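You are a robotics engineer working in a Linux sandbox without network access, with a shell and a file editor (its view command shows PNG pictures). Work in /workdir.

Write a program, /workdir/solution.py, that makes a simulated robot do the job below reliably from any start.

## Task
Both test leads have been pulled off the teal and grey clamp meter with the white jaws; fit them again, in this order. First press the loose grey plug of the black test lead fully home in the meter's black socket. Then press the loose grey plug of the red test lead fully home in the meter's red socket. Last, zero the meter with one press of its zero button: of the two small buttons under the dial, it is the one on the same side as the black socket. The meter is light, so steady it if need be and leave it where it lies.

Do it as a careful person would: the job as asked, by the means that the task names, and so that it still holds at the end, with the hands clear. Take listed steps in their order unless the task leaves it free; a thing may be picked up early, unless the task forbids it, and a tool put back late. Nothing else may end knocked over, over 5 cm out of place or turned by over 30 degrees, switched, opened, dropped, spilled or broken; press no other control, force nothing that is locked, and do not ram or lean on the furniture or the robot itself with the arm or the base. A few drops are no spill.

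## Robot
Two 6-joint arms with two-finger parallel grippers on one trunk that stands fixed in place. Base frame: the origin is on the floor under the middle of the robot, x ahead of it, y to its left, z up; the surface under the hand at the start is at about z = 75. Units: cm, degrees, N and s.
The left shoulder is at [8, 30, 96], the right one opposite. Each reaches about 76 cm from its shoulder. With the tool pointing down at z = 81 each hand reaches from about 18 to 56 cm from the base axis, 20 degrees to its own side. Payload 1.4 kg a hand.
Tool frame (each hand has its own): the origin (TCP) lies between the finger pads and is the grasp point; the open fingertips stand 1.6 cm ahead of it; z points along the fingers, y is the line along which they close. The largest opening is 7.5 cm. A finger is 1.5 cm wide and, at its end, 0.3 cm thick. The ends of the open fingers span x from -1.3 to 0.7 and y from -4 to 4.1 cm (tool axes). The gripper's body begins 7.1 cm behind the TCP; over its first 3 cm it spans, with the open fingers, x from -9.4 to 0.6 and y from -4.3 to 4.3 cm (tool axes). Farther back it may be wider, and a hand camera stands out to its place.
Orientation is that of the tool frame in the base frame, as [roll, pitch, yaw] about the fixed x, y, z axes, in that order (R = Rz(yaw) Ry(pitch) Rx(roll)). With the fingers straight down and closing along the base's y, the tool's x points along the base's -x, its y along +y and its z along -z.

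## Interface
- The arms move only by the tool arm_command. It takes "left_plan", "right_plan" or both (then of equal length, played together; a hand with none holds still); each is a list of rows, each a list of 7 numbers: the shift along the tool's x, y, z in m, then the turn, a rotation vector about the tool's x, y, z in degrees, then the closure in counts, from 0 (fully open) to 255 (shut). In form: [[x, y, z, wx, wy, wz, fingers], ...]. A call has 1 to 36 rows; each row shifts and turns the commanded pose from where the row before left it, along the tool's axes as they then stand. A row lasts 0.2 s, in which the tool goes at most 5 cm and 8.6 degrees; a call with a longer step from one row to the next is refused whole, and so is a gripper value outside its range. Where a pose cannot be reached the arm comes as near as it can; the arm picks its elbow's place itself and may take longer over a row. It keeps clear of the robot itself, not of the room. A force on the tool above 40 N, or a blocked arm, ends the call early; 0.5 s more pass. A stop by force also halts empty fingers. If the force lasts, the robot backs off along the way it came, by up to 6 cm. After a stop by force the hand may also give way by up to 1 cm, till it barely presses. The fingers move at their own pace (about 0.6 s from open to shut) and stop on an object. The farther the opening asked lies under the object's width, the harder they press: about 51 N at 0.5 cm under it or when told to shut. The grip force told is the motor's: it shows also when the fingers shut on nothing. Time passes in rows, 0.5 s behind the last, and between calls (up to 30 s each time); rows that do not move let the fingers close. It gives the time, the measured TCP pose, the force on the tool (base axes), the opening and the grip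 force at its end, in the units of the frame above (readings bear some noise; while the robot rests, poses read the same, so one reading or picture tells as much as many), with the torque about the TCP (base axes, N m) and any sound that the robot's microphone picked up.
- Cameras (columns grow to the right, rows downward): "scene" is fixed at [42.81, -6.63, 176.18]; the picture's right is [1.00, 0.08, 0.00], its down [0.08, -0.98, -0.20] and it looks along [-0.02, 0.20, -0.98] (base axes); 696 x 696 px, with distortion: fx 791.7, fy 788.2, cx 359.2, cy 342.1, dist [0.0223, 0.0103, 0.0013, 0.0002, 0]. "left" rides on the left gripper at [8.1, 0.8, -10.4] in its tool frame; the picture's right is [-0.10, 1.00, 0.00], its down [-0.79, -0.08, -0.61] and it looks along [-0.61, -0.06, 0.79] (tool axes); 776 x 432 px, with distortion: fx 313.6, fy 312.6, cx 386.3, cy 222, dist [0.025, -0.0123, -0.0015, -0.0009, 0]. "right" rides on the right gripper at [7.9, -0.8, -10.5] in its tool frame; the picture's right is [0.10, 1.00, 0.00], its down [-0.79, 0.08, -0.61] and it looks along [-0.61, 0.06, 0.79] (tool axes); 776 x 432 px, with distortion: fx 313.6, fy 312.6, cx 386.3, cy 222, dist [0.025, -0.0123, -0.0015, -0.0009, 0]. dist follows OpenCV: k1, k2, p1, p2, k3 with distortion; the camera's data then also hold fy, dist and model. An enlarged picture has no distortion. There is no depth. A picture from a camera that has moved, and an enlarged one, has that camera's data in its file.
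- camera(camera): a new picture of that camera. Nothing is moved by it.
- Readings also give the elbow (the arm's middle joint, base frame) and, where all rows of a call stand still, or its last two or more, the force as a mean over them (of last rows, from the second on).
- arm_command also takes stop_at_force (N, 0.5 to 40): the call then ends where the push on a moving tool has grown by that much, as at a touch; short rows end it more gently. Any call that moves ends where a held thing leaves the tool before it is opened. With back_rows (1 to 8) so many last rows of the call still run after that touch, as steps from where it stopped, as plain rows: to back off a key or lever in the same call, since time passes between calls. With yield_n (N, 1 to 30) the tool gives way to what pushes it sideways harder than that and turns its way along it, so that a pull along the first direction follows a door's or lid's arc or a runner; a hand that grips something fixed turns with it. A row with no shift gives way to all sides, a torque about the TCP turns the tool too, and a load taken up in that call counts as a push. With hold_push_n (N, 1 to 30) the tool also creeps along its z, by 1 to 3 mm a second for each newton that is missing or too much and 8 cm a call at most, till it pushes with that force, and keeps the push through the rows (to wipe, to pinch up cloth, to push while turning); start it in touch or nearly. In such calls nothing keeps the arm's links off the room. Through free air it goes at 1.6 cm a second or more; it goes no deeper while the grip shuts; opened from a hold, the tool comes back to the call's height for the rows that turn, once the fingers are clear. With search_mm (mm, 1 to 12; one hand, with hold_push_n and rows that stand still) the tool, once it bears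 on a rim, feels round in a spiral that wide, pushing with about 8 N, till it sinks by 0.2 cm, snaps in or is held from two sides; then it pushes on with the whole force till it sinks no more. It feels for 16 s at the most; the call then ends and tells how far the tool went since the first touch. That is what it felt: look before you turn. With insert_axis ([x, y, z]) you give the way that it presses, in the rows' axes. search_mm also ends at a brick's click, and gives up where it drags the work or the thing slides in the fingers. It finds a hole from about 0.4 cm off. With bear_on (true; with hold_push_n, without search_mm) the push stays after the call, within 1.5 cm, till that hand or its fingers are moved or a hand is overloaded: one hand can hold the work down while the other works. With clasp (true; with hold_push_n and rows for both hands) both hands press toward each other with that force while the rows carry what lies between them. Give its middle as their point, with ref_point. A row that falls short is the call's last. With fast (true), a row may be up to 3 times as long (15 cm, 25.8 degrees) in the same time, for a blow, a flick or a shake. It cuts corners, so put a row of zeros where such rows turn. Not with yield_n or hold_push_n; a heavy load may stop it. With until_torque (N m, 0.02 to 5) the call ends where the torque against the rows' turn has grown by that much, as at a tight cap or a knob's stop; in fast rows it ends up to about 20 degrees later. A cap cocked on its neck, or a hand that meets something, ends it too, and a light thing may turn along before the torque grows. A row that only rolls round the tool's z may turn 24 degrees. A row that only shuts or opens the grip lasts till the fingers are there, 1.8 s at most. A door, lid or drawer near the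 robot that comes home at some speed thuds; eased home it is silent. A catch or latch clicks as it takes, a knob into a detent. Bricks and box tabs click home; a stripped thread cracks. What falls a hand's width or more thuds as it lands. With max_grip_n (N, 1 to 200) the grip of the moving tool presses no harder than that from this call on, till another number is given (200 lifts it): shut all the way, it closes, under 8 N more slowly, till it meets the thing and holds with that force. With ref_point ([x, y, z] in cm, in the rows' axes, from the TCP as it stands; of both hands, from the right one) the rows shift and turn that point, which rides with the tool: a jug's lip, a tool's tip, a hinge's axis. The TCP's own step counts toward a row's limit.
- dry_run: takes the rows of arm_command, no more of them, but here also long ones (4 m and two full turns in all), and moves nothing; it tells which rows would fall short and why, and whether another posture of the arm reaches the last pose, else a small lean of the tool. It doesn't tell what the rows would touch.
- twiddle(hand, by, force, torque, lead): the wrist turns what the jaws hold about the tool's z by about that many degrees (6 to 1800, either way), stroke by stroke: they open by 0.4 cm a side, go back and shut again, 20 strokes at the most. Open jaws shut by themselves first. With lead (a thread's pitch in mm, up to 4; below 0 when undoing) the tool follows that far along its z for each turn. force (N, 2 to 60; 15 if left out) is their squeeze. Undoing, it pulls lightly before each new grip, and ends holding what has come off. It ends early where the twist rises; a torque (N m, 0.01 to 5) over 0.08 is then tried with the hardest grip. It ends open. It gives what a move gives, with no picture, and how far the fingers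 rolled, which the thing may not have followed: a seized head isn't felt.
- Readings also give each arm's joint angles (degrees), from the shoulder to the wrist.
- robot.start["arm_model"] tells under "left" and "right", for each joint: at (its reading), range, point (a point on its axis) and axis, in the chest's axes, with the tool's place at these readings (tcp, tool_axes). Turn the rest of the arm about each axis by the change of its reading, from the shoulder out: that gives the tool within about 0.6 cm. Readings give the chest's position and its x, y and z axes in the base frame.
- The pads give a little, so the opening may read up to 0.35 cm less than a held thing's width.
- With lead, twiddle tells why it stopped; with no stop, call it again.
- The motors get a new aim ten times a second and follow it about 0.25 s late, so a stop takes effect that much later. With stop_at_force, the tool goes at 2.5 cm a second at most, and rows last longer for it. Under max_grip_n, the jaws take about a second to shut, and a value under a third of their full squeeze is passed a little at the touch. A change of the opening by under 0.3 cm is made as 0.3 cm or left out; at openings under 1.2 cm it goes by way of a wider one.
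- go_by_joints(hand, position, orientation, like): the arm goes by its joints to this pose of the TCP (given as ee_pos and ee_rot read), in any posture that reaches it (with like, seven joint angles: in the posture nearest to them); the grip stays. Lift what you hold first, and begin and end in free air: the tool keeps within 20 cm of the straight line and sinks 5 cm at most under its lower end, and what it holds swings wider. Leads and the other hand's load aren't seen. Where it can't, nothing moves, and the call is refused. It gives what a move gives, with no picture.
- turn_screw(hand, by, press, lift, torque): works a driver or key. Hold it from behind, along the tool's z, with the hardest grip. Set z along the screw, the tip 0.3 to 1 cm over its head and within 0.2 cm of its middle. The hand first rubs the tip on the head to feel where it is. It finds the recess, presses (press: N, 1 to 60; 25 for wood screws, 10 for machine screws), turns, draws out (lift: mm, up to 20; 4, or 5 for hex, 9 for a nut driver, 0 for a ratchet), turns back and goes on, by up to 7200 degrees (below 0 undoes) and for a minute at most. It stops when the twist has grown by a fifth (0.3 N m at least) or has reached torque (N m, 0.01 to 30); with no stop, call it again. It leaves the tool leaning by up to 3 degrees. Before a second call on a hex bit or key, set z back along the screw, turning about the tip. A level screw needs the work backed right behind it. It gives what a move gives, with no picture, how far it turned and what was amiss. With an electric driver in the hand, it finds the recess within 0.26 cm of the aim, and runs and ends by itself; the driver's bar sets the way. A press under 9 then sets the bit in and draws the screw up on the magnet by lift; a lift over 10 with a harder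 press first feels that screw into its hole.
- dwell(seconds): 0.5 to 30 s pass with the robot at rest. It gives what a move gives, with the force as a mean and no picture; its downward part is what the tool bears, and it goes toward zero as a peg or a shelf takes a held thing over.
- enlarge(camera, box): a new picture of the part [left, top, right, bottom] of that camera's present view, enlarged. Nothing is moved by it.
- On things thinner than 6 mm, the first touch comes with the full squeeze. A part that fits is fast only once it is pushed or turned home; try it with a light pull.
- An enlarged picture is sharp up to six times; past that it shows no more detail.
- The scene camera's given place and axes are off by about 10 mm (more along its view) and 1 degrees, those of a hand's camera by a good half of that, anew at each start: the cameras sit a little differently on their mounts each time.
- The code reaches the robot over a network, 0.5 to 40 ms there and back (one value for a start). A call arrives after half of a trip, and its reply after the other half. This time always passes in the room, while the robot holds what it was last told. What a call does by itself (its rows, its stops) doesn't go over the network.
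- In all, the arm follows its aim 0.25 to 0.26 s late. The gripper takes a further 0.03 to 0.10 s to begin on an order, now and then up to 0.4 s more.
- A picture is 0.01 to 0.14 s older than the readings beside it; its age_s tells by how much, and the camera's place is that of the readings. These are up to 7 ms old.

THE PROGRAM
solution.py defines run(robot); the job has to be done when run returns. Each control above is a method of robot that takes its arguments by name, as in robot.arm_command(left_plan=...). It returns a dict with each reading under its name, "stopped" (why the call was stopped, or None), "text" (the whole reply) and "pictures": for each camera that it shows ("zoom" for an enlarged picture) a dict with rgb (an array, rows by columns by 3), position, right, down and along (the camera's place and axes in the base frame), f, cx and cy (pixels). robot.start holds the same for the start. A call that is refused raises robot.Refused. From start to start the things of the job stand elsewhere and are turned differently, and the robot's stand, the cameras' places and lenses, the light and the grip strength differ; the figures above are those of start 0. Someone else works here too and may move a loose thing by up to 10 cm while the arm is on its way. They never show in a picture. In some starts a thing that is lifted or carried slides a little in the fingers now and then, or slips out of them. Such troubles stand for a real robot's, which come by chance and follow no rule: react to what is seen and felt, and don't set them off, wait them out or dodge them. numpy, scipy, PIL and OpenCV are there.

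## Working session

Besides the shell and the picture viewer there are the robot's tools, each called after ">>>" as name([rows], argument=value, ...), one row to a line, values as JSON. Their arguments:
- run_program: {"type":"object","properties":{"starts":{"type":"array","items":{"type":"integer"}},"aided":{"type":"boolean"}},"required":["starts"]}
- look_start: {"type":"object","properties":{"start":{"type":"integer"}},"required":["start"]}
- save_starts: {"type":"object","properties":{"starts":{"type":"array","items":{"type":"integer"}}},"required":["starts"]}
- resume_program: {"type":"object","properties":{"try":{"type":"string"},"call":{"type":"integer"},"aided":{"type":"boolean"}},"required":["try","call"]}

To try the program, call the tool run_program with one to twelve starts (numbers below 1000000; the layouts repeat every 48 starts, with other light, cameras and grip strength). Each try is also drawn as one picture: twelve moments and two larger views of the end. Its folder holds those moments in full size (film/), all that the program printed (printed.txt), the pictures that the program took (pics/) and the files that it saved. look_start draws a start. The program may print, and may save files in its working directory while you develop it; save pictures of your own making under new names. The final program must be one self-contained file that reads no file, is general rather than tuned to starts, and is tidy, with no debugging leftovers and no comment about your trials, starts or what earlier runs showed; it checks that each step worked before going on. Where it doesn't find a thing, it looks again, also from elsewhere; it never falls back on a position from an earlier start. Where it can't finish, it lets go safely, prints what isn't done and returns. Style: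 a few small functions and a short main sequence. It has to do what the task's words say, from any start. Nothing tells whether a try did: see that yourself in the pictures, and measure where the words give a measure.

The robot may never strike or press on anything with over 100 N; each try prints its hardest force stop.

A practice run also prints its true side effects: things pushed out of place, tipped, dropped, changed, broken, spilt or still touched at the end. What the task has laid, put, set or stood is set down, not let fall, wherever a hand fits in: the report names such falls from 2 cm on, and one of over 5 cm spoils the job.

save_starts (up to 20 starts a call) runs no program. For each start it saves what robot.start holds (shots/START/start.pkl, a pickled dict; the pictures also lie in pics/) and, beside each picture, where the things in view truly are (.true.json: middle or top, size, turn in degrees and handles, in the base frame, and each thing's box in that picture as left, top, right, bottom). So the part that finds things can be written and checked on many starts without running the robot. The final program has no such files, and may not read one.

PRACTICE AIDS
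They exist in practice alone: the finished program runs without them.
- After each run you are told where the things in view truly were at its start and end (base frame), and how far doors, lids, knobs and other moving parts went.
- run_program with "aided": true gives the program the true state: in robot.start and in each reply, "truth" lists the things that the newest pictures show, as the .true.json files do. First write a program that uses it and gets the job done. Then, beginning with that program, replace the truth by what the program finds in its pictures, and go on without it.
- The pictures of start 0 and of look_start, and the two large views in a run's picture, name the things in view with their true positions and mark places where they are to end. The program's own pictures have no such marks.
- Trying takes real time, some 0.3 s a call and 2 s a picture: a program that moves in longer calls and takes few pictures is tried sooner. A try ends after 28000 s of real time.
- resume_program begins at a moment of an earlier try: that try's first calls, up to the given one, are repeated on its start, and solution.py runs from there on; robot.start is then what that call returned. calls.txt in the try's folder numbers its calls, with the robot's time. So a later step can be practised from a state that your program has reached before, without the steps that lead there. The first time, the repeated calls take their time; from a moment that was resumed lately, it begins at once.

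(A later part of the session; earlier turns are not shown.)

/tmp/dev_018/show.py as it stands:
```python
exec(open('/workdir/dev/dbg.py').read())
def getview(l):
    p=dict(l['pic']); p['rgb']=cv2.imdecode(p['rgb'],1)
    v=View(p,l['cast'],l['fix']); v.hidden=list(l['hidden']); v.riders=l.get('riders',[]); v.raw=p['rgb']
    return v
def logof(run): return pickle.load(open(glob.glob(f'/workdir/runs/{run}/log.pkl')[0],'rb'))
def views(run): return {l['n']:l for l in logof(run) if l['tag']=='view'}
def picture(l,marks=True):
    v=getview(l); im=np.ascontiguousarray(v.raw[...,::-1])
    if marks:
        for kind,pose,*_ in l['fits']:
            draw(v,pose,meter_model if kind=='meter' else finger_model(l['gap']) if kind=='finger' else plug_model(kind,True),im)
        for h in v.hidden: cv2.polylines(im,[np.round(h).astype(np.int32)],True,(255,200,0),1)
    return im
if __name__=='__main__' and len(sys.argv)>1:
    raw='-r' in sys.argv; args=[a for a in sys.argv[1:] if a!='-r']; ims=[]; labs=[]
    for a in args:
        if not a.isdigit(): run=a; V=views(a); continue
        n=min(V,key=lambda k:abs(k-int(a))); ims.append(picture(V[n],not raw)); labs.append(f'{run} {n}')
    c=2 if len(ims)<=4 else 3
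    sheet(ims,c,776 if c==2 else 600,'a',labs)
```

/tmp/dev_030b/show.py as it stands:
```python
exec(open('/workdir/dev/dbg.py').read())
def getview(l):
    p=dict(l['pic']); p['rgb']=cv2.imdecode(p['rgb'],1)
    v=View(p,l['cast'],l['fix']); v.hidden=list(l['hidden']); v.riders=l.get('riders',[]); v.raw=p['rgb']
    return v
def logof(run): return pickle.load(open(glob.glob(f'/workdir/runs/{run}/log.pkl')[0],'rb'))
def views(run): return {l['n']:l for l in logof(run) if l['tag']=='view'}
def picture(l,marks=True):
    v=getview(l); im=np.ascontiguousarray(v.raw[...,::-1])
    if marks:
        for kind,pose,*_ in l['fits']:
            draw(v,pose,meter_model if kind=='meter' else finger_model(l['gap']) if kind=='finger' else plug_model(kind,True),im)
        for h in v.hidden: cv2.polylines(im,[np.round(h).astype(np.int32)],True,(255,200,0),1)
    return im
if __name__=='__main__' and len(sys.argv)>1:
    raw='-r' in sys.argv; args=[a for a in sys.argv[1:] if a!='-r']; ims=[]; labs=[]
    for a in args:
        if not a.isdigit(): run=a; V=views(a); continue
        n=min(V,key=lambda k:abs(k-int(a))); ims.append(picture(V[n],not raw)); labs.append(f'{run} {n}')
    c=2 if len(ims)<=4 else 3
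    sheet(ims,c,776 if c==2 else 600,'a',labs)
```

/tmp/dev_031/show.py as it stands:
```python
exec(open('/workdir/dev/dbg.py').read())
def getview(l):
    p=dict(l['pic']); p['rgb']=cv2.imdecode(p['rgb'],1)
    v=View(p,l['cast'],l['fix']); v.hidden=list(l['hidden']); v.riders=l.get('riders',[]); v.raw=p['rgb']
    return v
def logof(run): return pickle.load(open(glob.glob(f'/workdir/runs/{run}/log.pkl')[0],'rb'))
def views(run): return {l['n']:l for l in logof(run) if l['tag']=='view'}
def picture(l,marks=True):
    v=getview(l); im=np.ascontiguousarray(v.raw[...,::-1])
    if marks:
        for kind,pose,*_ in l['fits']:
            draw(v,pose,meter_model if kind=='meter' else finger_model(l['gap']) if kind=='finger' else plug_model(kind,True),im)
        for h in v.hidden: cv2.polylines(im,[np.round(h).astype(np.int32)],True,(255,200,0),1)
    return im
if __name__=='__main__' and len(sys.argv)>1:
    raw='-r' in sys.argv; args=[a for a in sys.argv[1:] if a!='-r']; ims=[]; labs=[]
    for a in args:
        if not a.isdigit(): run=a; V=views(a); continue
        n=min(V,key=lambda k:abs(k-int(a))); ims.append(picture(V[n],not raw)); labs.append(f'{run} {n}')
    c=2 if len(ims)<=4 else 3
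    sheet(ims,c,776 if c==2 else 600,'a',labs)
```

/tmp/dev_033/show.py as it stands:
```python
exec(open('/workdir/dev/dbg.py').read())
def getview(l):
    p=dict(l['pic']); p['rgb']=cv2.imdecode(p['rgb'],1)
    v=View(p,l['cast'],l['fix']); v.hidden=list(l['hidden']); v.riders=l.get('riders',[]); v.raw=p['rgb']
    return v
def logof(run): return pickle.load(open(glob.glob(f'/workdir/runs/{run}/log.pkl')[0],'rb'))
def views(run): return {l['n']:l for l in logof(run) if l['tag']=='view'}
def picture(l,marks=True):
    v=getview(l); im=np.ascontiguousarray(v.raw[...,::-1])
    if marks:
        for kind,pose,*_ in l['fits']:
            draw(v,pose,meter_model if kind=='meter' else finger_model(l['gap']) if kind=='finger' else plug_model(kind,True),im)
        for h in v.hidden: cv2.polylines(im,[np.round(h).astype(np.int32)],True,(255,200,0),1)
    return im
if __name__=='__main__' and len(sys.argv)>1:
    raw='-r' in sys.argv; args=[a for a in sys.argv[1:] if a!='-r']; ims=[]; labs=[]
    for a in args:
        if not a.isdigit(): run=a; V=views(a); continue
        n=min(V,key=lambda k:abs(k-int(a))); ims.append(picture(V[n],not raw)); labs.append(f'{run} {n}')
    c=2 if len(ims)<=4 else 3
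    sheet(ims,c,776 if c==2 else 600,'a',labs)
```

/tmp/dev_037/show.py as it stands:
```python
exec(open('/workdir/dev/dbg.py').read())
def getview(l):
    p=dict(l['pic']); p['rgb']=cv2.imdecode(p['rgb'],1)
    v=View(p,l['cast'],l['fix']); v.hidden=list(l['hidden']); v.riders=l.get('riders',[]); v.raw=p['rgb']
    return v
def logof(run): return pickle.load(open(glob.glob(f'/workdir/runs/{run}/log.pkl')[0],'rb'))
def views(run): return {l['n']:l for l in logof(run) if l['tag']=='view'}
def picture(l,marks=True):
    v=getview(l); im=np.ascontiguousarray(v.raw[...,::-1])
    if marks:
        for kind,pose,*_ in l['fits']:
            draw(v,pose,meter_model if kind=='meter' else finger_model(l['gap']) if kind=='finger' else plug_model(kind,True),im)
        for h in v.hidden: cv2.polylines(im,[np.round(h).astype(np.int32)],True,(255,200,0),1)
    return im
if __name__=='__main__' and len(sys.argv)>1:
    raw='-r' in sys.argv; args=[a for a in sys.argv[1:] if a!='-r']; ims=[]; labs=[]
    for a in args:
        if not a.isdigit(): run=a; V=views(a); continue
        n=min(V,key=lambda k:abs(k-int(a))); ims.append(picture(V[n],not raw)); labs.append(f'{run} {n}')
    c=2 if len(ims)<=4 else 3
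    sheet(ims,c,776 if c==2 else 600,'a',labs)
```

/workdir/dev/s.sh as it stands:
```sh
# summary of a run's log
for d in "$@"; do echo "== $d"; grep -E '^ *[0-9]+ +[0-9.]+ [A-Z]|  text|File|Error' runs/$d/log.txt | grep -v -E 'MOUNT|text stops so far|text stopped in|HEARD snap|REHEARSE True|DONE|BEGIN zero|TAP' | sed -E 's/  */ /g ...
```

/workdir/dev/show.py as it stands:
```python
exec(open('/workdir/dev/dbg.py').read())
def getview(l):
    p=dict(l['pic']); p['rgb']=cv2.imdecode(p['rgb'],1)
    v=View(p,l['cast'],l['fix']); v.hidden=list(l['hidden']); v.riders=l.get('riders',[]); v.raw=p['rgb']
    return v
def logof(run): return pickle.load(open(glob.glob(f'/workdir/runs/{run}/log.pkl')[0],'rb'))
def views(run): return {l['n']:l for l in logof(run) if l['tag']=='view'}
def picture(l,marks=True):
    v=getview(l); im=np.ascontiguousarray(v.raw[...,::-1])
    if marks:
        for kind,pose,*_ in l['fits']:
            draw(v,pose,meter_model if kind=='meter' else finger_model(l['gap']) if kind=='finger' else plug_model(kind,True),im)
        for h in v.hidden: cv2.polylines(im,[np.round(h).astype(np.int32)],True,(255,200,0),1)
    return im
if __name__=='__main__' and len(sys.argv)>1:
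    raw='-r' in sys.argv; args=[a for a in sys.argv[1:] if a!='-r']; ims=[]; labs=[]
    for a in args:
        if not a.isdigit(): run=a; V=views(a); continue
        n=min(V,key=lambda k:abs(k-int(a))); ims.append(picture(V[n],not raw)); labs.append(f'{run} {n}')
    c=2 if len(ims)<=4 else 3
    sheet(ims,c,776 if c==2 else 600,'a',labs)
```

View /workdir/viz/a.png

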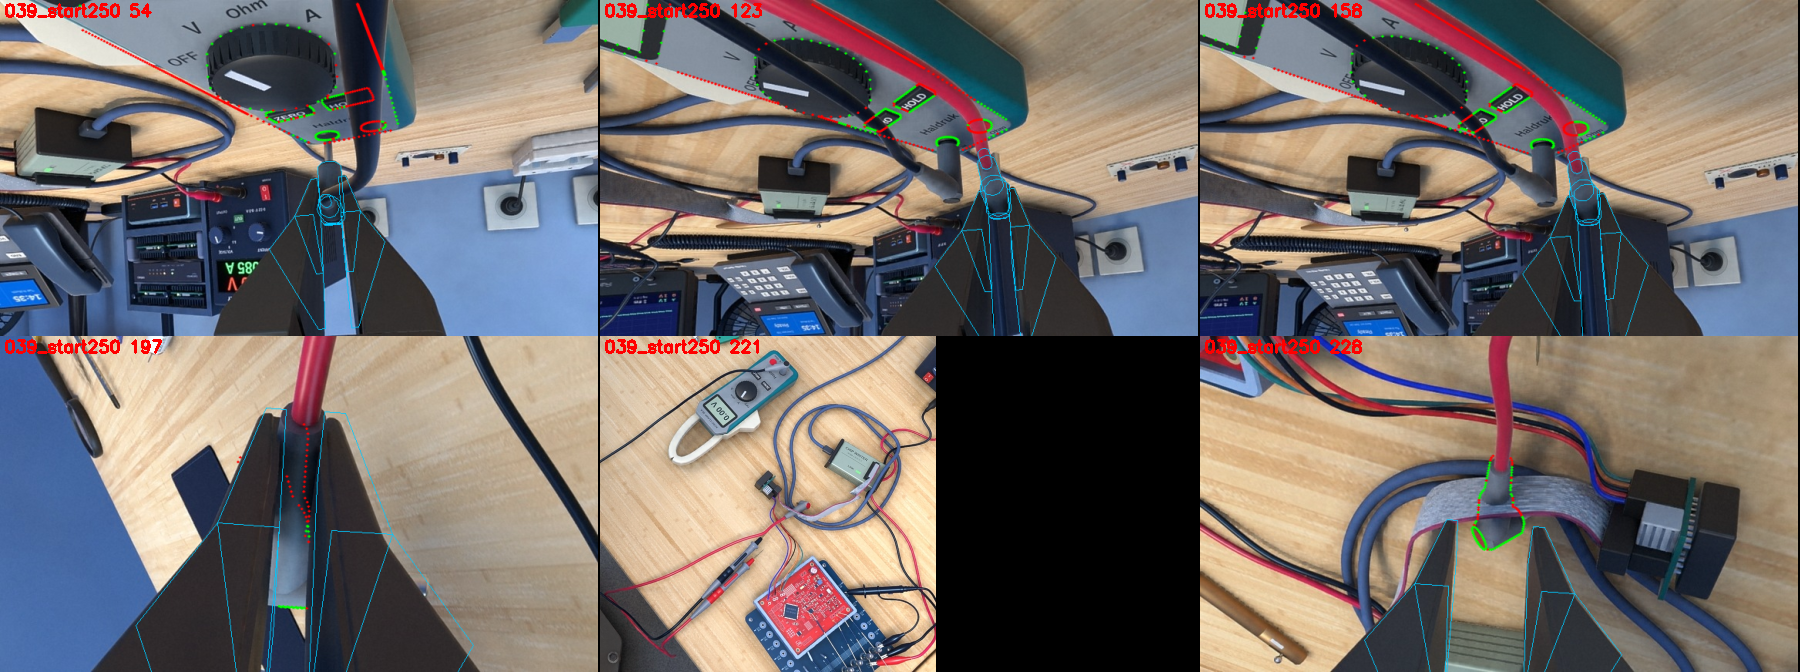

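```bash
cd /workdir; f(){ awk -v a=$2 -v b=$3 '$1>=a&&$1<=b' runs/$1/log.txt | grep -v -E "$4" | sed -E 's/  +/ /g; s/lag \[[^]]*\] //; s/^ ?([0-9]+) [0-9.]+ /\1 /' | cut -c1-${5:-150}; }; f 039_start281 101 108 'xxx' 200; f 039_start281 145 153 REHEARSE; echo; f 039_start255 169 193 'fit right meter|nudge|settle'; python3 dev/show.py 039_start281 151 153 039_start255 168 186 192 216
```

```text
101 move r 6 [37.08 -7.96 84.61] h127 t1 r1 F [-4. -3.7 0. ] gap 0.55 lee28
101 BEGIN hand_over
102 REHEARSE False left hand would fall short: row 22, 23, 24, 25 (row 22: the arm would meet the other arm; short by 0.6 cm and 2.0 degrees; another posture of the arm reaches the last pos
103 REHEARSE False left hand would fall short: row 22, 23, 24, 25 (row 22: the arm would meet the other arm; short by 0.6 cm and 2.0 degrees; another posture of the arm reaches the last pos
104 REHEARSE False left hand would fall short: row 22, 23, 24, 25 (row 22: the arm would meet the other arm; short by 0.6 cm and 2.0 degrees; another posture of the arm reaches the last pos
105 REHEARSE False left hand would fall short: row 22, 23, 24, 25 (row 22: the arm would meet the other arm; short by 0.6 cm and 2.0 degrees; another posture of the arm reaches the last pos
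106 REHEARSE False left hand would fall short: row 22, 23, 24, 25 (row 22: the arm would meet the other arm; short by 0.6 cm and 2.0 degrees; another posture of the arm reaches the last pos
107 REHEARSE False left hand would fall short: row 22, 23, 24, 25 (row 22: the arm would meet the other arm; short by 0.6 cm and 2.0 degrees; another posture of the arm reaches the last pos
108 REHEARSE False left hand would fall short: row 22, 23, 24, 25 (row 22: the arm would meet the other arm; short by 0.6 cm and 2.0 degrees; another posture of the arm reaches the last pos
108 PRINT Starting this step again: the hands cannot meet.
145 move r 6 [37.97 -7.15 84.19] h-48 t38 r0 F [-6.1 -6.4 -1.1] gap 0.5 lee18
145 BEGIN hand_over
147 move r 29 [ 43.34 -15.43 90.11] h104 t11 r-46 F [ 1.6 1.2 -0.5] gap 0.5 lee23
148 fit right red [ 43.96 -12.36 88.49] z[0.02 0.27 0.96] h-89 0.50 14 moved [ 0.06 -0.03 0.04] 0
148 fit right red [ 43.94 -12.46 88.79] z[0.03 0.21 0.98] h-90 0.57 19 moved [-0.02 0.29 0.2 ] 3
148 fit right red [ 43.86 -13.06 89.16] z[ 0.01 -0.17 0.99] h-81 0.44 28 moved [-0.11 0.07 0.46] 26
149 move l 29 [44.07 -5.8 97.12] h-90 t55 r-1 F [-4.1 2.9 -1.4] gap 2.16 lee27
150 fit left red [ 43.74 -10.63 85.83] z[0.07 0.22 0.97] h-82 0.81 65 moved [-0.17 1.71 -2.61] 8
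150 settle [-0.16 -3.13 -7.35] 7.8
151 move l 12 [44.18 -9.47 90.62] h-84 t53 r-5 F [0.3 0.7 1.8] gap 2.16 lee30
152 fit left red [43.71 -8.17 86.55] z[0.02 0.43 0.9 ] h-80 0.43 30 moved [-0.02 2.46 0.71] 13
152 fit left red [ 43.8 -10.4 85.77] z[0.07 0.21 0.98] h-82 0.35 14 moved [ 0.06 0.22 -0.06] 0
153 fit left red [ 44.16 -11.25 85.59] z[0.07 0.21 0.98] h-82 0.81 40 moved [ 0.42 -0.62 -0.25] 1
153 PRINT Starting this step again: the plug is not where it was.

169 fit right red [ 59.62 -10.24 83.87] z[0.01 0.04 1. ] h62 1.00 20 moved [-0.13 0.06 0.12] 1
169 CARRY yaw 60 sl0 h63 t43 r-0
170 move r 10 [61.82 -8.1 81.8 ] h63 t45 r-2 F [-5.9 -2.6 1.5] gap 0.96 lee12
171 fit right red [62.27 -7.38 80.07] z[-0.04 0. 1. ] h64 0.56 23 moved [-0.02 0.01 -0.03] 3
171 fit right red [62.5 -6.77 79.86] z[0.01 0.11 0.99] h61 1.00 19 moved [ 0.06 0.25 -0.21] 7
172 base [0.84 0.2 2. ]
173 move r 9 [61.14 -8.49 81.78] h64 t50 r0 F [-2.6 -1.3 1.6] gap 0.96 lee18
174 fit right red [61.8 -6.96 79.97] z[0. 0.01 1. ] h64 0.98 19 moved [-0.01 -0. -0.01] 2
175 base [ 0.11 -0.06 2.19]
176 move r 4 [60.92 -8.59 80.6 ] h64 t50 r0 F [ 0.7 -0.3 1.9] gap 0.96 lee19
177 fit right red [61.56 -7.04 78.83] z[0. 0.02 1. ] h64 0.94 16 moved [-0.01 0.03 0.04] 0
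179 base [-0.17 -0.18 1.05]
180 move r 2 [60.73 -8.55 80.02] h64 t49 r1 F [-5.9 -1.8 0.8] gap 0.96 lee19
181 fit right red [61.38 -7.03 78.22] z[0.02 0.02 1. ] h64 0.82 16 moved [ 0.03 -0.02 -0.02] 0
183 base [-0.41 -0.29 0.44]
184 move r 10 [61.24 -8.18 81.91] h62 t50 r-1 F [1.6 0.3 1.2] gap 0.96 lee20
185 fit right red [62. -6.69 80.1 ] z[-0.01 0.02 1. ] h61 0.97 19 moved [-0.02 -0. -0.04] 0
186 base [0.29 0.13 2.35]
187 move r 5 [60.83 -8.4 80.52] h62 t50 r-1 F [ 0.6 -0.3 1.5] gap 0.96 lee23
188 fit right red [61.61 -6.9 78.75] z[-0.01 0.02 1. ] h61 0.91 16 moved [0.01 0.03 0.05] 0
190 base [-0.18 -0.1 0.98]
191 move r 6 [61.04 -8.34 79.47] h62 t50 r-1 F [-3.5 -1.2 2.3] gap 0.96 lee23
192 fit right red [61.83 -6.84 77.7 ] z[-0.01 0.03 1. ] h61 0.00 0 moved [0. 0. 0.] 0
192 fit right red [62.02 -6.49 77.69] z[-0.01 0.03 1. ] h61 0.00 0 moved [0. 0. 0.] 0
192 fit right red [61.45 -7.68 77.73] z[-0.12 -0.22 0.97] h55 0.37 18 moved [-0.77 -1.54 0.04] 16
192 PRINT Lifting the plug again: the plug has turned in the fingers.
193 move r 5 [60.5 -8.71 83.64] h61 t48 r1 F [-1. -0.5 -0.5] gap 0.96 lee19
193 INSERT False
```

View /workdir/viz/a.png

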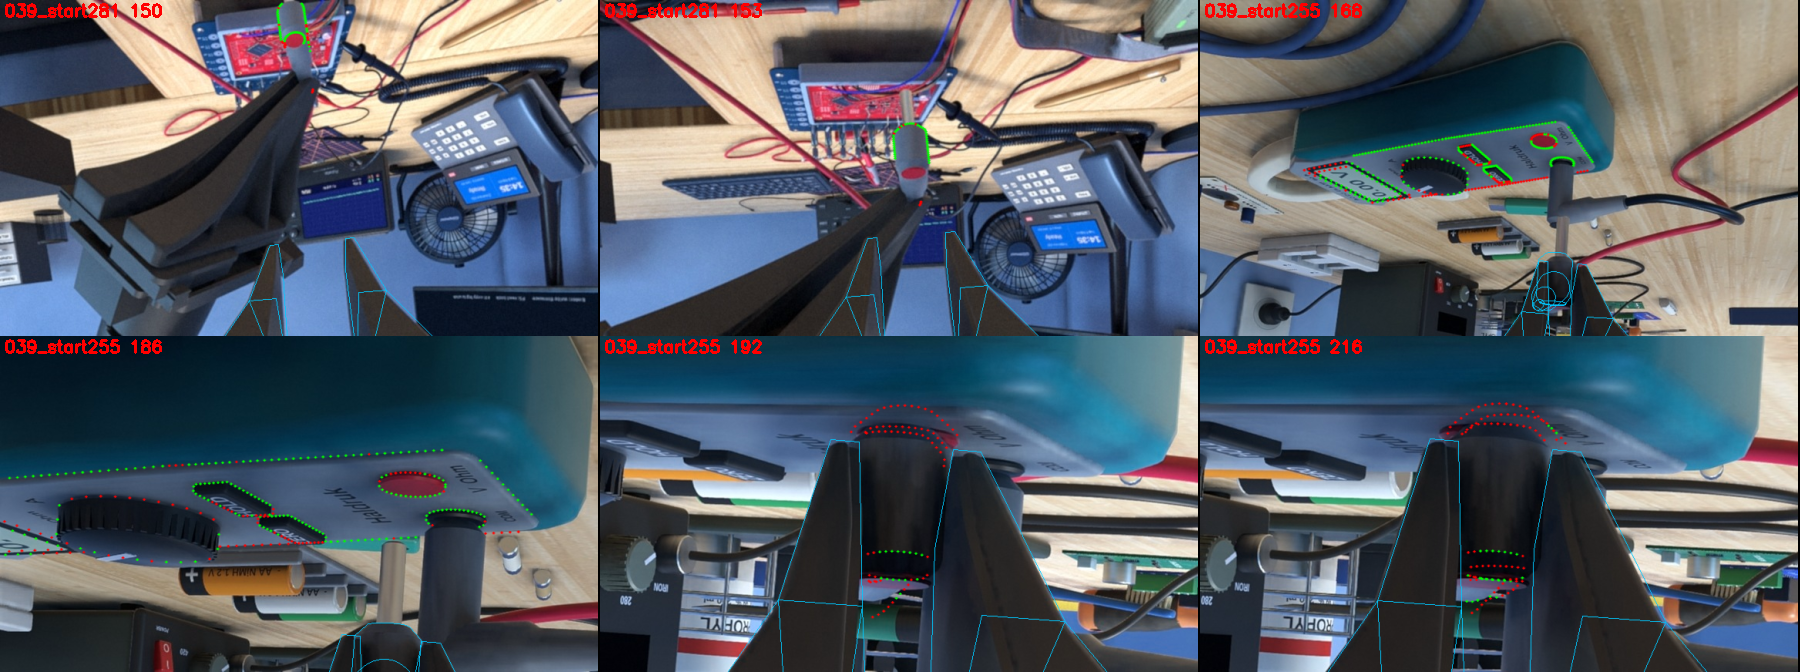

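```bash
cd /workdir; wc -l dev/p*.py; cat dev/p3_vision.py
```

```text
  100 dev/p1_geom.py
   57 dev/p2_shapes.py
  437 dev/p3_vision.py
  247 dev/p4_arm.py
  406 dev/p5_plan.py
  481 dev/p6_job.py
 1728 total

# ---------------------------------------------------------------- pictures

def wood_pixels(log):
    warm, green = log[..., 0] - log[..., 2], log[..., 1] - (log[..., 0] + log[..., 2]) / 2
    return (warm > 0.12) & (warm < 0.75) & (abs(green) < 0.12) & (log[..., 1] > 4.3), warm, green


def colour_cast(picture):
    """Gains that give the bench's wood the same hue in every camera."""
    wood, warm, green = wood_pixels(np.log(picture["rgb"] + 8.0))
    warm, green = np.median(warm[wood]) - 0.29, np.median(green[wood]) - 0.02
    return np.exp([-warm / 2, -green, warm / 2])


class View:
    """An enlarged picture, colour-balanced, with its pinhole camera, the outlines of what hides things, and parts that ride on them."""

    def __init__(self, picture, cast, fix):
        self.axes = np.array([picture["right"], picture["down"], picture["along"]]) @ fix[:3, :3].T
        self.position = apply(fix, picture["position"])
        self.f, self.centre = picture["f"], np.array([picture["cx"], picture["cy"]])
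        rgb = cv2.GaussianBlur(((picture["rgb"] + 8.0) * cast).astype(np.float32), (0, 0), 0.8)
        wood = wood_pixels(np.log(rgb[::3, ::3]))[0]
        self.rgb = rgb / (np.median(rgb[::3, ::3, 1][wood]) if wood.mean() > 0.05 else 170)
        self.size = np.array(rgb.shape[1::-1])
        self.hidden, self.riders = [], []

    def project(self, points):
        p = (points - self.position) @ self.axes.T
        return self.f * p[..., :2] / np.maximum(p[..., 2:], 0.5) + self.centre

    def scale(self, point):
        """Pixels per cm at a point."""
        return self.f / max((point - self.position) @ self.axes[2], 0.5)

    def on_level(self, pixel, height):
        ray = np.append((pixel - self.centre) / self.f, 1) @ self.axes
        return self.position + ray * (height - self.position[2]) / min(ray[2], -0.05)

    def sample(self, pixels):
        pixels = pixels.astype(np.float32)
        return cv2.remap(self.rgb, pixels[..., 0], pixels[..., 1], cv2.INTER_LINEAR, borderMode=cv2.BORDER_REPLICATE)

    def hull(self, pose, part):
        """Outline of a convex part: its vertex numbers and their pixels."""
        pixels = self.project(apply(pose, part))
        order = cv2.convexHull(pixels.astype(np.float32), returnPoints=False)[:, 0]
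        return order, pixels[order]

    def planes(self):
        planes = dict(colours(self.rgb), shade=ramp(np.log(self.rgb[..., 1]), 0, -2))
        for plane, polygon in product(planes.values(), self.hidden):
            cv2.fillConvexPoly(plane, np.round(polygon).astype(np.int32), 0)
        return planes


def colours(rgb):
    """How much each pixel looks grey, red, dark, teal and wooden, from 0 to 1."""
    r, g, b = np.moveaxis(np.log(rgb), -1, 0)
    warm, green = r - b, g - (r + b) / 2
    plain = ramp(warm, 0.12, 0.0) * ramp(warm, -0.75, -0.55) * ramp(abs(green), 0.16, 0.10)
    return {"grey": plain * ramp(g, -1.25, -0.9),
            "red": ramp(r - g, 0.25, 0.45),
            "black": ramp(np.maximum(r, g), -0.55, -0.95) * ramp(g - r, 0.55, 0.35),
            "teal": ramp(g - r, 0.3, 0.55) * ramp(b - g, 0.4, 0.25),
            "wood": ramp(warm, 0.05, 0.17) * ramp(r - g, 0.4, 0.28) * ramp(g, -0.9, -0.6)}


def outside(polygon, pixels):
    """Signed distance of pixels from a convex polygon, positive outside."""
    edges = np.roll(polygon, -1, 0) - polygon
    normals = edges[:, ::-1] * [1, -1] / (norm(edges, axis=1)[:, None] + 1e-9)
    return (pixels @ normals.T - (polygon * normals).sum(1)).max(1)


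def outline(view, pose, parts, name, step, covers=()):
    """Samples along the visible outline of one part: model points and outward normals in the picture."""
    order, polygon = view.hull(pose, parts[name])
    edges = np.roll(polygon, -1, 0) - polygon
    lengths = norm(edges, axis=1)
    ends = np.cumsum(lengths)
    scale = view.scale(apply(pose, parts[name].mean(0)))
    along = np.arange(step * scale / 2, ends[-1], step * scale)[:2000]
    k = np.searchsorted(ends, along)
    share = (1 - (ends[k] - along) / lengths[k])[:, None]
    points = parts[name][order[k]] * (1 - share) + parts[name][np.roll(order, -1)[k]] * share
    pixels = view.project(apply(pose, points))
    seen = ((pixels > 4) & (pixels < view.size - 5)).all(1)
    for cover in covers:
        seen &= outside(view.hull(pose, parts[cover])[1], pixels) > 0.02 * scale
    for cover in view.hidden + [view.hull(pose, part)[1] for part in view.riders]:
        seen &= outside(cover, pixels) > 0.06 * scale
    return points[seen], (edges[k][:, ::-1] * [1, -1] / lengths[k, None])[seen]


def find_edges(view, pixels, normals, reach, rate):
    """Along each normal, the offset of the best edge within reach, and how good it is."""
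    offsets = np.arange(-np.ceil(reach) - 4, np.ceil(reach) + 5)
    strip = view.sample(pixels[:, None] + offsets[:, None] * normals[:, None])
    inner, outer = strip[:, :-6], strip[:, 6:]
    slope = norm(strip[:, 4:-2] - strip[:, 2:-4], axis=-1)
    peak = np.zeros(slope.shape, bool)
    peak[:, 1:-1] = (slope[:, 1:-1] >= slope[:, :-2]) & (slope[:, 1:-1] > slope[:, 2:])
    worth = peak * rate(inner, outer) * slope / (slope + 0.12)
    k = (worth * np.exp(-0.5 * (offsets[3:-3] / reach) ** 2)).argmax(1).clip(1, slope.shape[1] - 2)
    rows = np.arange(len(k))
    before, at, after = slope[rows, k - 1], slope[rows, k], slope[rows, k + 1]
    return offsets[3:-3][k] + np.clip((after - before) / (4 * at - 2 * before - 2 * after + 1e-6), -0.5, 0.5), worth[rows, k]


def match(view, pose, model, reach):
    """Model outline points, their normals, the edges found for them and the weights of these."""
    found = []
    for points, normals, rate in model(view, pose):
        if len(points):
            pixels = view.project(apply(pose, points))
            offsets, worth = find_edges(view, pixels, normals, reach, rate)
            found.append((points, normals, pixels + offsets[:, None] * normals, ramp(worth, 0.05, 0.3)))
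    return [np.concatenate(column) for column in zip(*found)] if found else None


REACHES, LOOSE = (0.5, 0.4, 0.3, 0.2, 0.1, 0.05, 0.03), (3, 3, 3, 30, 30, 30)


def fit(view, pose, model, reaches, slack=LOOSE, prior=None):
    """Pull a model onto the picture's edges; gives the pose, the share of its outline found, and the count."""
    prior = pose if prior is None else prior
    scale = view.scale(pose[:3, 3])
    for reach in reaches:
        reach = max(reach * scale, 2.5)
        found = match(view, pose, model, reach)
        if found is None or found[3].sum() < 8:
            return pose, 0.0, 0
        points, normals, edges, weights = found

        def moved(step):
            return pose @ frame(step[:3], turn(step[3:]))

        def misses(T):
            return ((view.project(apply(T, points)) - edges) * normals).sum(1)

        def residuals(step):
            T = moved(step)
            drift = inv(prior) @ T
            miss = misses(T) / max(reach / 5, 0.6)
            return np.concatenate([np.sqrt(weights * np.log1p(miss ** 2)) * np.sign(miss),
                                   np.append(drift[:3, 3], turn_of(drift[:3, :3])) / slack])

        pose = moved(least_squares(residuals, np.zeros(6), method="lm", x_scale=[1, 1, 1, 20, 20, 20], max_nfev=60).x)
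    good = weights * (abs(misses(pose)) < max(1.2, 0.02 * scale))
    return pose, good.mean(), good.sum()


def contrast(channels, sign):
    """Rates edges that get brighter (sign 1) or darker (sign -1) toward the outside."""
    def rate(inner, outer):
        return ramp(sign * np.log(outer[..., channels].mean(-1) / inner[..., channels].mean(-1)), 0.05, 0.3)
    return rate


def unveiled(view, pose, points, normals, colour):
    """The samples of an outline that do not lie under a lead of this colour."""
    if not len(points):
        return points, normals
    across = np.array([[-0.45], [0], [0.45]]) * view.scale(pose[:3, 3]) * normals[:, None]
    inner, middle, outer = colours(view.sample(view.project(apply(pose, points))[:, None] + across))[colour].T
    keep = middle - np.maximum(inner, outer) < 0.6
    return points[keep], normals[keep]


def plug_model(colour, shaded=False):
    parts = PLUGS[colour]

    def body_edge(inner, outer):
        within, beyond = colours(inner), colours(outer)
        return np.maximum(within["grey"] * (1 - 0.5 * beyond["grey"]), shaded * within["black"] * (1 - beyond["black"]) * contrast([0, 1, 2], 1)(inner, outer))

    def cap_edge(inner, outer):
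        return contrast([1], 1)(inner, outer) * (1 - 0.7 * colours(inner)["grey"] * colours(outer)["grey"] * ramp(inner[..., 1], 0.5, 0.8))

    def model(view, pose):
        for name in BODY:
            yield *unveiled(view, pose, *outline(view, pose, parts, name, 0.07, [n for n in parts if n != name]), RIVAL[colour]), body_edge
        if angle(pose[:3, 2], view.position - apply(pose, parts["cap"].mean(0))) < 82:
            yield *outline(view, pose, parts, "cap", 0.06), cap_edge
    return model


def meter_model(view, pose):
    def on_panel(inner, outer):
        return contrast([1, 2], 1)(inner, outer) * colours(outer)["grey"]

    def panel_edge(inner, outer):
        return colours(inner)["grey"] * contrast([0], -1)(inner, outer) * ramp(np.log(outer[..., 1] / outer[..., 0]), 0.1, 0.3)

    for name in ("black", "red", "zero", "hold"):
        yield *outline(view, pose, METER, name, 0.08, ["dial"]), on_panel
    yield *outline(view, pose, METER, "dial", 0.3), on_panel
    yield *outline(view, pose, METER, "bezel", 0.3, ["dial"]), on_panel
    yield *outline(view, pose, METER, "screen", 0.3, ["dial"]), contrast([1], -1)
    points, normals = outline(view, pose, METER, "panel", 0.15, ["dial", "zero", "hold"])
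    keep = (points[:, 0] < 9.5) & ((points[:, 0] > -0.9) | (abs(points[:, 1]) < 1.8))
    yield points[keep], normals[keep], panel_edge


def finger_model(gap):
    parts = finger_parts(gap)

    def edge(inner, outer):
        return np.maximum(contrast([0], 1)(inner, outer), contrast([2], 1)(inner, outer)) * ramp(inner.max(-1), 0.75, 0.55)

    def model(view, pose):
        for name in parts:
            points, normals = outline(view, pose, parts, name, 0.06, [n for n in parts if n != name])
            keep = points[:, 2] > -1.6
            yield points[keep], normals[keep], edge
    return model


def stencils(polygons, size):
    """A function that draws the mask of some of these convex outlines."""
    def mask(*names, grow=0):
        drawn = np.zeros(size, np.uint8)
        for name in names:
            cv2.fillConvexPoly(drawn, cv2.convexHull(np.round(polygons[name] * 16).astype(np.int32)), 1, shift=4)
        return cv2.dilate(drawn, np.ones((3, 3), np.uint8), iterations=round(grow)).astype(np.float32)
    return mask


def spread(mask, least=1):
    return mask / max(mask.sum(), least)


def peaks(area, pattern, apart):
    """Slide a pattern over an area; gives the score and the place of the two best matches."""
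    scores = cv2.matchTemplate(area.astype(np.float32), np.dstack(list(pattern.values())).astype(np.float32), cv2.TM_CCORR)
    for _ in range(2):
        _, score, _, spot = cv2.minMaxLoc(scores)
        yield score, np.array(spot)
        cv2.circle(scores, spot, int(apart), -1, -1)


def on_floor(shade, width):
    """How much each pixel looks like a part of a wide, evenly dark area."""
    ground = cv2.medianBlur((255 * shade).astype(np.uint8), int(width) | 1) / 255
    return ramp(ground, 0.3, 0.38) * ramp(abs(shade - ground), 0.13, 0.07)


def plug_search(colour):
    def search(view, place, turns, radius):
        """For each attitude, the best scores and poses within radius of place, by the colours of the plug and around it."""
        density = 8 if radius < 8 else 5.6
        k, reach, half = density / view.scale(place), int(radius * density), int(5.5 * density)
        corner, planes = np.round((view.project(place) + 0.5) * k - 0.5) - reach, view.planes()
        area = cv2.resize(np.dstack([planes[name] for name in ("grey", "wood", colour, "shade")]), None, fx=k, fy=k, interpolation=cv2.INTER_AREA)
        area = area[..., :3] + on_floor(area[..., 3], 7 * density)[..., None] * (Y - area[..., :3])
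        area = cv2.warpAffine(area, np.column_stack([np.eye(2), half - corner]), (2 * (reach + half) + 1,) * 2)
        for R in turns:
            mask = stencils({name: (view.project(place + part @ R.T) - view.project(place)) * k + half for name, part in PLUGS[colour].items()}, (2 * half + 1,) * 2)
            cap = mask("cap") * (angle(R[:, 2], view.position - place) < 82)
            body, lead = spread(mask(*BODY) * (1 - cap)), mask("lead") * (1 - mask(*BODY))
            around = spread(mask(*BODY, grow=0.4 * density) * (1 - mask(*PLUGS[colour])))
            pattern = {"grey": 0.7 * body - 0.5 * around, "wood": 0.5 * around - 0.4 * body,
                       colour: 0.3 * spread(cap, density ** 2 / 5) + 0.3 * spread(lead, density ** 2 / 8) - 0.5 * body}
            for score, spot in peaks(area, pattern, 3 * density):
                yield score, frame(view.on_level((corner + spot + 0.5) / k - 0.5, place[2]), R)
    return search


def detail(image):
    return cv2.GaussianBlur(image, (0, 0), 0.8) - cv2.GaussianBlur(image, (0, 0), 2.5)


def meter_search(view, place, turns, radius):
    """For each attitude and height, the best scores and poses within radius of place, by the picture as it falls on the face's plane."""
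    density, corner, size = 5, np.array([-2.4, -3.2]), (33, 82)
    mask = stencils({name: (part[:, :2] - corner) * density for name, part in dict(METER, case=block((-2.2, 12), (-3, 3), (0,))).items()}, size)
    dark = mask("black", "zero", "hold", "dial")
    face, marks = spread(mask("panel") * (1 - dark) * (1 - mask("red", "bezel"))), detail(1.5 * mask("screen") - mask("bezel") - dark)
    pattern = {"grey": 0.4 * face - 0.2 * spread(dark), "teal": 0.4 * spread(mask("case") * (1 - mask("panel"))) - 0.4 * face,
               "red": 0.3 * spread(mask("red")) - 0.3 * face, "black": 0.15 * spread(mask("black")) + 0.15 * spread(mask("dial")) - 0.3 * face,
               "light": 0.7 * marks / abs(marks).sum()}
    planes = dict(view.planes(), light=np.log(view.rgb.max(-1)))
    planes = [cv2.blur(planes[name], (int(view.scale(place) / 8 + 1),) * 2) for name in pattern]
    reach, distance = int(radius * density), norm(view.position - place)
    lattice = np.dstack(np.meshgrid(np.arange(-reach, size[1] + reach), np.arange(-reach, size[0] + reach), 0)) / density + [*corner, 0]
    for R, level in product(turns, range(-int(60 / distance), int(60 / distance) + 1)):
        pose = frame(place + level * distance / 20 * Z, R)
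        pixels = view.project(apply(pose, lattice)).astype(np.float32)
        *area, light = (cv2.remap(plane, pixels, None, cv2.INTER_LINEAR) for plane in planes)
        for score, spot in peaks(np.dstack([*area, np.clip(detail(light) / 0.1, -1, 1)]), pattern, 3 * density):
            yield score, pose @ frame(np.append(spot - reach, 0) / density)


def likeliest(found):
    return [pose for _, pose in sorted(found, key=lambda pair: -pair[0])]


def attitudes(yaws, rolls=(0,), pitches=(0,)):
    yaw, roll, pitch = grid(yaws, rolls, pitches)
    return spin(yaw, Z) @ spin(pitch, Y) @ spin(roll, X)


class Thing(NamedTuple):
    """How a thing is recognised: a coarse colour pattern finds it, an outline model gives its pose if the least share of it shows."""
    name: str
    search: Callable
    attitudes: list
    model: Callable
    corners: np.ndarray
    height: float
    least: float


RESTING, OVERTURNED = attitudes(range(0, 360, 15), range(-80, 81, 20)), attitudes(range(0, 360, 15), range(100, 261, 20))
HANGING = attitudes(range(0, 360, 15), range(-60, 61, 30), (30, 55, 80))
THE_METER = Thing("meter", meter_search, [attitudes(range(0, 360, 5))], meter_model, block((-1.5, 7), (-2.5, 2.5), (0,)), TABLE + 3.1, 0.5)
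THE_PLUG = {colour: Thing(colour, plug_search(colour), [RESTING, HANGING, OVERTURNED], plug_model(colour),
                          np.vstack([parts["barrel"][::4], parts["tail"][::4]]), TABLE, 0.6) for colour, parts in PLUGS.items()}
LEAD_STEP = 0.7


def best_fit(view, model, guesses, reaches=REACHES, **options):
    return max((fit(view, guess, model, reaches, **options) for guess in guesses), key=lambda result: result[1] * result[2])


def wears_colour(view, colour, plug):
    """Whether the cap and the lead of a plug have this colour."""
    parts = PLUGS[colour]
    spots = np.vstack([0.5 * (parts[name] + parts[name].mean(0))[::8] for name in ("cap", "lead")])
    shown = colours(view.sample(view.project(apply(plug, spots))[None]))
    return (shown["red"].mean() > 0.3) == (colour == "red") and shown[colour].max() > 0.5


def trace_lead(view, colour, plug):
    """Follow a lead from its plug for as long as it shows; gives its points and how clearly each one shows."""
    r, g, _ = np.moveaxis(np.log(view.rgb), -1, 0)
    plane = (r - g if colour == "red" else -np.maximum(r, g) - colours(view.rgb)["teal"]).astype(np.float32)
    neck, end = view.project(apply(plug, block((0, PLUG_SIZES[colour][3]), (0,), (PLUG_SIZES[colour][1],))))
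    paths, headings, scores = np.array([[[*end, 1]]]), np.radians([bearing(end - neck)]), np.zeros(1)
    best, bends, scale = (0, paths[0]), np.radians(np.arange(-24, 25, 6)), view.scale(plug[:3, 3])
    for _ in range(60):
        parents, bend = np.repeat(np.arange(len(scores)), len(bends)), np.tile(bends, len(scores))
        headings = headings[parents] + bend
        ahead = np.column_stack([np.cos(headings), np.sin(headings)]) * scale
        tips = paths[parents, -1, :2] + LEAD_STEP * ahead
        across = (tips[:, None] + np.array([[-0.45], [0], [0.45]]) * (ahead[:, None, ::-1] * [1, -1])).astype(np.float32)
        left, middle, right = cv2.remap(plane, across[..., 0], across[..., 1], cv2.INTER_LINEAR, borderMode=cv2.BORDER_REPLICATE).T
        marks = np.column_stack([tips, ramp(middle - np.maximum(left, right), 0.05, 0.45)])
        scores = scores[parents] + marks[:, 2] - 0.35 - 2 * bend ** 2
        order = np.argsort(-scores)
        cells = np.round(np.column_stack([tips / scale / 0.15, headings / 0.2]))[order]
        keep = order[np.sort(np.unique(cells, axis=0, return_index=True)[1])[:150]]
        paths, headings, scores = np.concatenate([paths[parents[keep]], marks[keep, None]], 1), headings[keep], scores[keep]
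        best = max(best, (scores[0], paths[0]), key=lambda pair: pair[0])
    return np.array([view.on_level(mark[:2], TABLE + 1.2) for mark in best[1]]), best[1][:, 2]


def bare_spots(view):
    """Places on the bench with nothing thicker than a lead around them."""
    places = block(np.arange(24, 56, 2), np.arange(-30, 31, 2), (TABLE,))
    scale = view.scale(places.mean(0))
    wood = cv2.blur(colours(view.rgb)["wood"], (int(1.5 * scale),) * 2) > 0.45
    room = cv2.distanceTransform(wood.astype(np.uint8), cv2.DIST_L2, 5) / scale
    columns, rows = np.clip(view.project(places), 0, view.size - 1).astype(int).T
    return places[room[rows, columns] >= min(5.5, room[rows, columns].max() - 1)]


class Link:
    """The robot's controls, with a record of what its microphone has picked up."""

    def __init__(self, robot):
        self.robot, self.start, self.sounds = robot, robot.start, ""

    def call(self, control, **arguments):
        try:
            reply = getattr(self.robot, control)(**arguments)
        except self.robot.Refused as refusal:
            raise Trouble(f"the robot refused: {refusal}")
        self.sounds += " " + str(reply.get("heard") or "")
        return reply


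class Camera:
    """A camera that takes enlarged pictures of given places and finds things in them."""

    def __init__(self, link, name):
        picture = link.start["pictures"][name]
        self.link, self.name, self.cast = link, name, colour_cast(picture)
        self.size, self.f, self.centre = np.array(picture["rgb"].shape[1::-1]), picture["f"], np.array([picture["cx"], picture["cy"]])
        self.told = frame(picture["position"], np.array([picture["right"], picture["down"], picture["along"]]).T)
        self.fix, self.hidden = np.eye(4), []

    def look(self, points, margin, covers=(), riders=()):
        local = apply(inv(self.fix @ self.told), points)
        depth = np.maximum(local[:, 2:], 3)
        pixels, margin = self.f * local[:, :2] / depth + self.centre, margin * self.f / np.median(depth)
        low, high = pixels.min(0) - margin, pixels.max(0) + margin
        half = self.size / 2 * np.clip(((high - low) / self.size).max(), 1 / 6, 1)
        middle = np.clip((low + high) / 2, half, self.size - half)
        reply = self.link.call("enlarge", camera=self.name, box=[int(round(v)) for v in (*(middle - half), *(middle + half))])
        view = View(reply["pictures"]["zoom"], self.cast, self.fix)
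        view.hidden, view.riders = [view.hull(np.eye(4), part)[1] for part in (*self.hidden, *covers)], riders
        return view

    def recognise(self, thing, guess, radius, covers=(), riders=(), turns=()):
        """The thing's pose if it lies within radius of the guess, turned about as guessed or as in turns; else None."""
        view = self.look(apply(guess, thing.corners), radius, covers, riders)
        nods, yaws = grid((-7, 0, 7), range(-12, 13, 4))
        found = likeliest(thing.search(view, guess[:3, 3], [*spin(nods, view.axes[0]) @ guess[:3, :3] @ spin(yaws, Z), *turns], radius))[:5]
        as_guessed = {} if len(turns) or thing is THE_METER else dict(slack=(9, 9, 9, 2.5, 2.5, 2.5), prior=guess)
        pose, share, count = best_fit(view, thing.model, [guess, frame(found[0][:3, 3], guess[:3, :3])] + found, **as_guessed)
        return pose if share > thing.least and count > 40 and (thing is THE_METER or wears_colour(view, thing.name, pose)) else None

    def follow(self, thing, guess, covers=(), riders=()):
        """The pose of a thing that is known to within a few millimetres, or None; if much is hidden, it is looked for all around first."""
        view = self.look(apply(guess, thing.corners), 0.8, covers, riders)
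        for reaches, slack in (REACHES, LOOSE), (REACHES[2:], (0.3, 0.3, 0.3, 3, 3, 3)):
            pose, share, count = best_fit(view, thing.model, [guess], reaches, slack=slack)
            if share > thing.least + 0.1 and count > 40:
                return pose
        found = self.recognise(thing, guess, 4, covers, riders)
        return pose if found is None and share > 0.4 and count > 30 else found

    def hunt(self, thing, xs, ys, radius, covers=(), riders=()):
        """Go over a grid of cells, then look closely at the likeliest places; gives the thing's pose or None."""
        views = [(self.look(cell + block((-radius, radius), (-radius, radius), (0,)), 3, covers), cell) for cell in block(xs, ys, (thing.height,))]
        for turns in thing.attitudes:
            tried = []
            for guess in likeliest(pair for view, cell in views for pair in thing.search(view, cell, turns[::2], 1.45 * radius)):
                if len(tried) < 8 and all(norm(guess[:3, 3] - place) > 3 for place in tried):
                    tried.append(guess[:3, 3])
                    pose = self.recognise(thing, guess, 2.5, covers, riders, () if thing is THE_METER else turns)
                    if pose is not None:
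                        return pose
        return None
```

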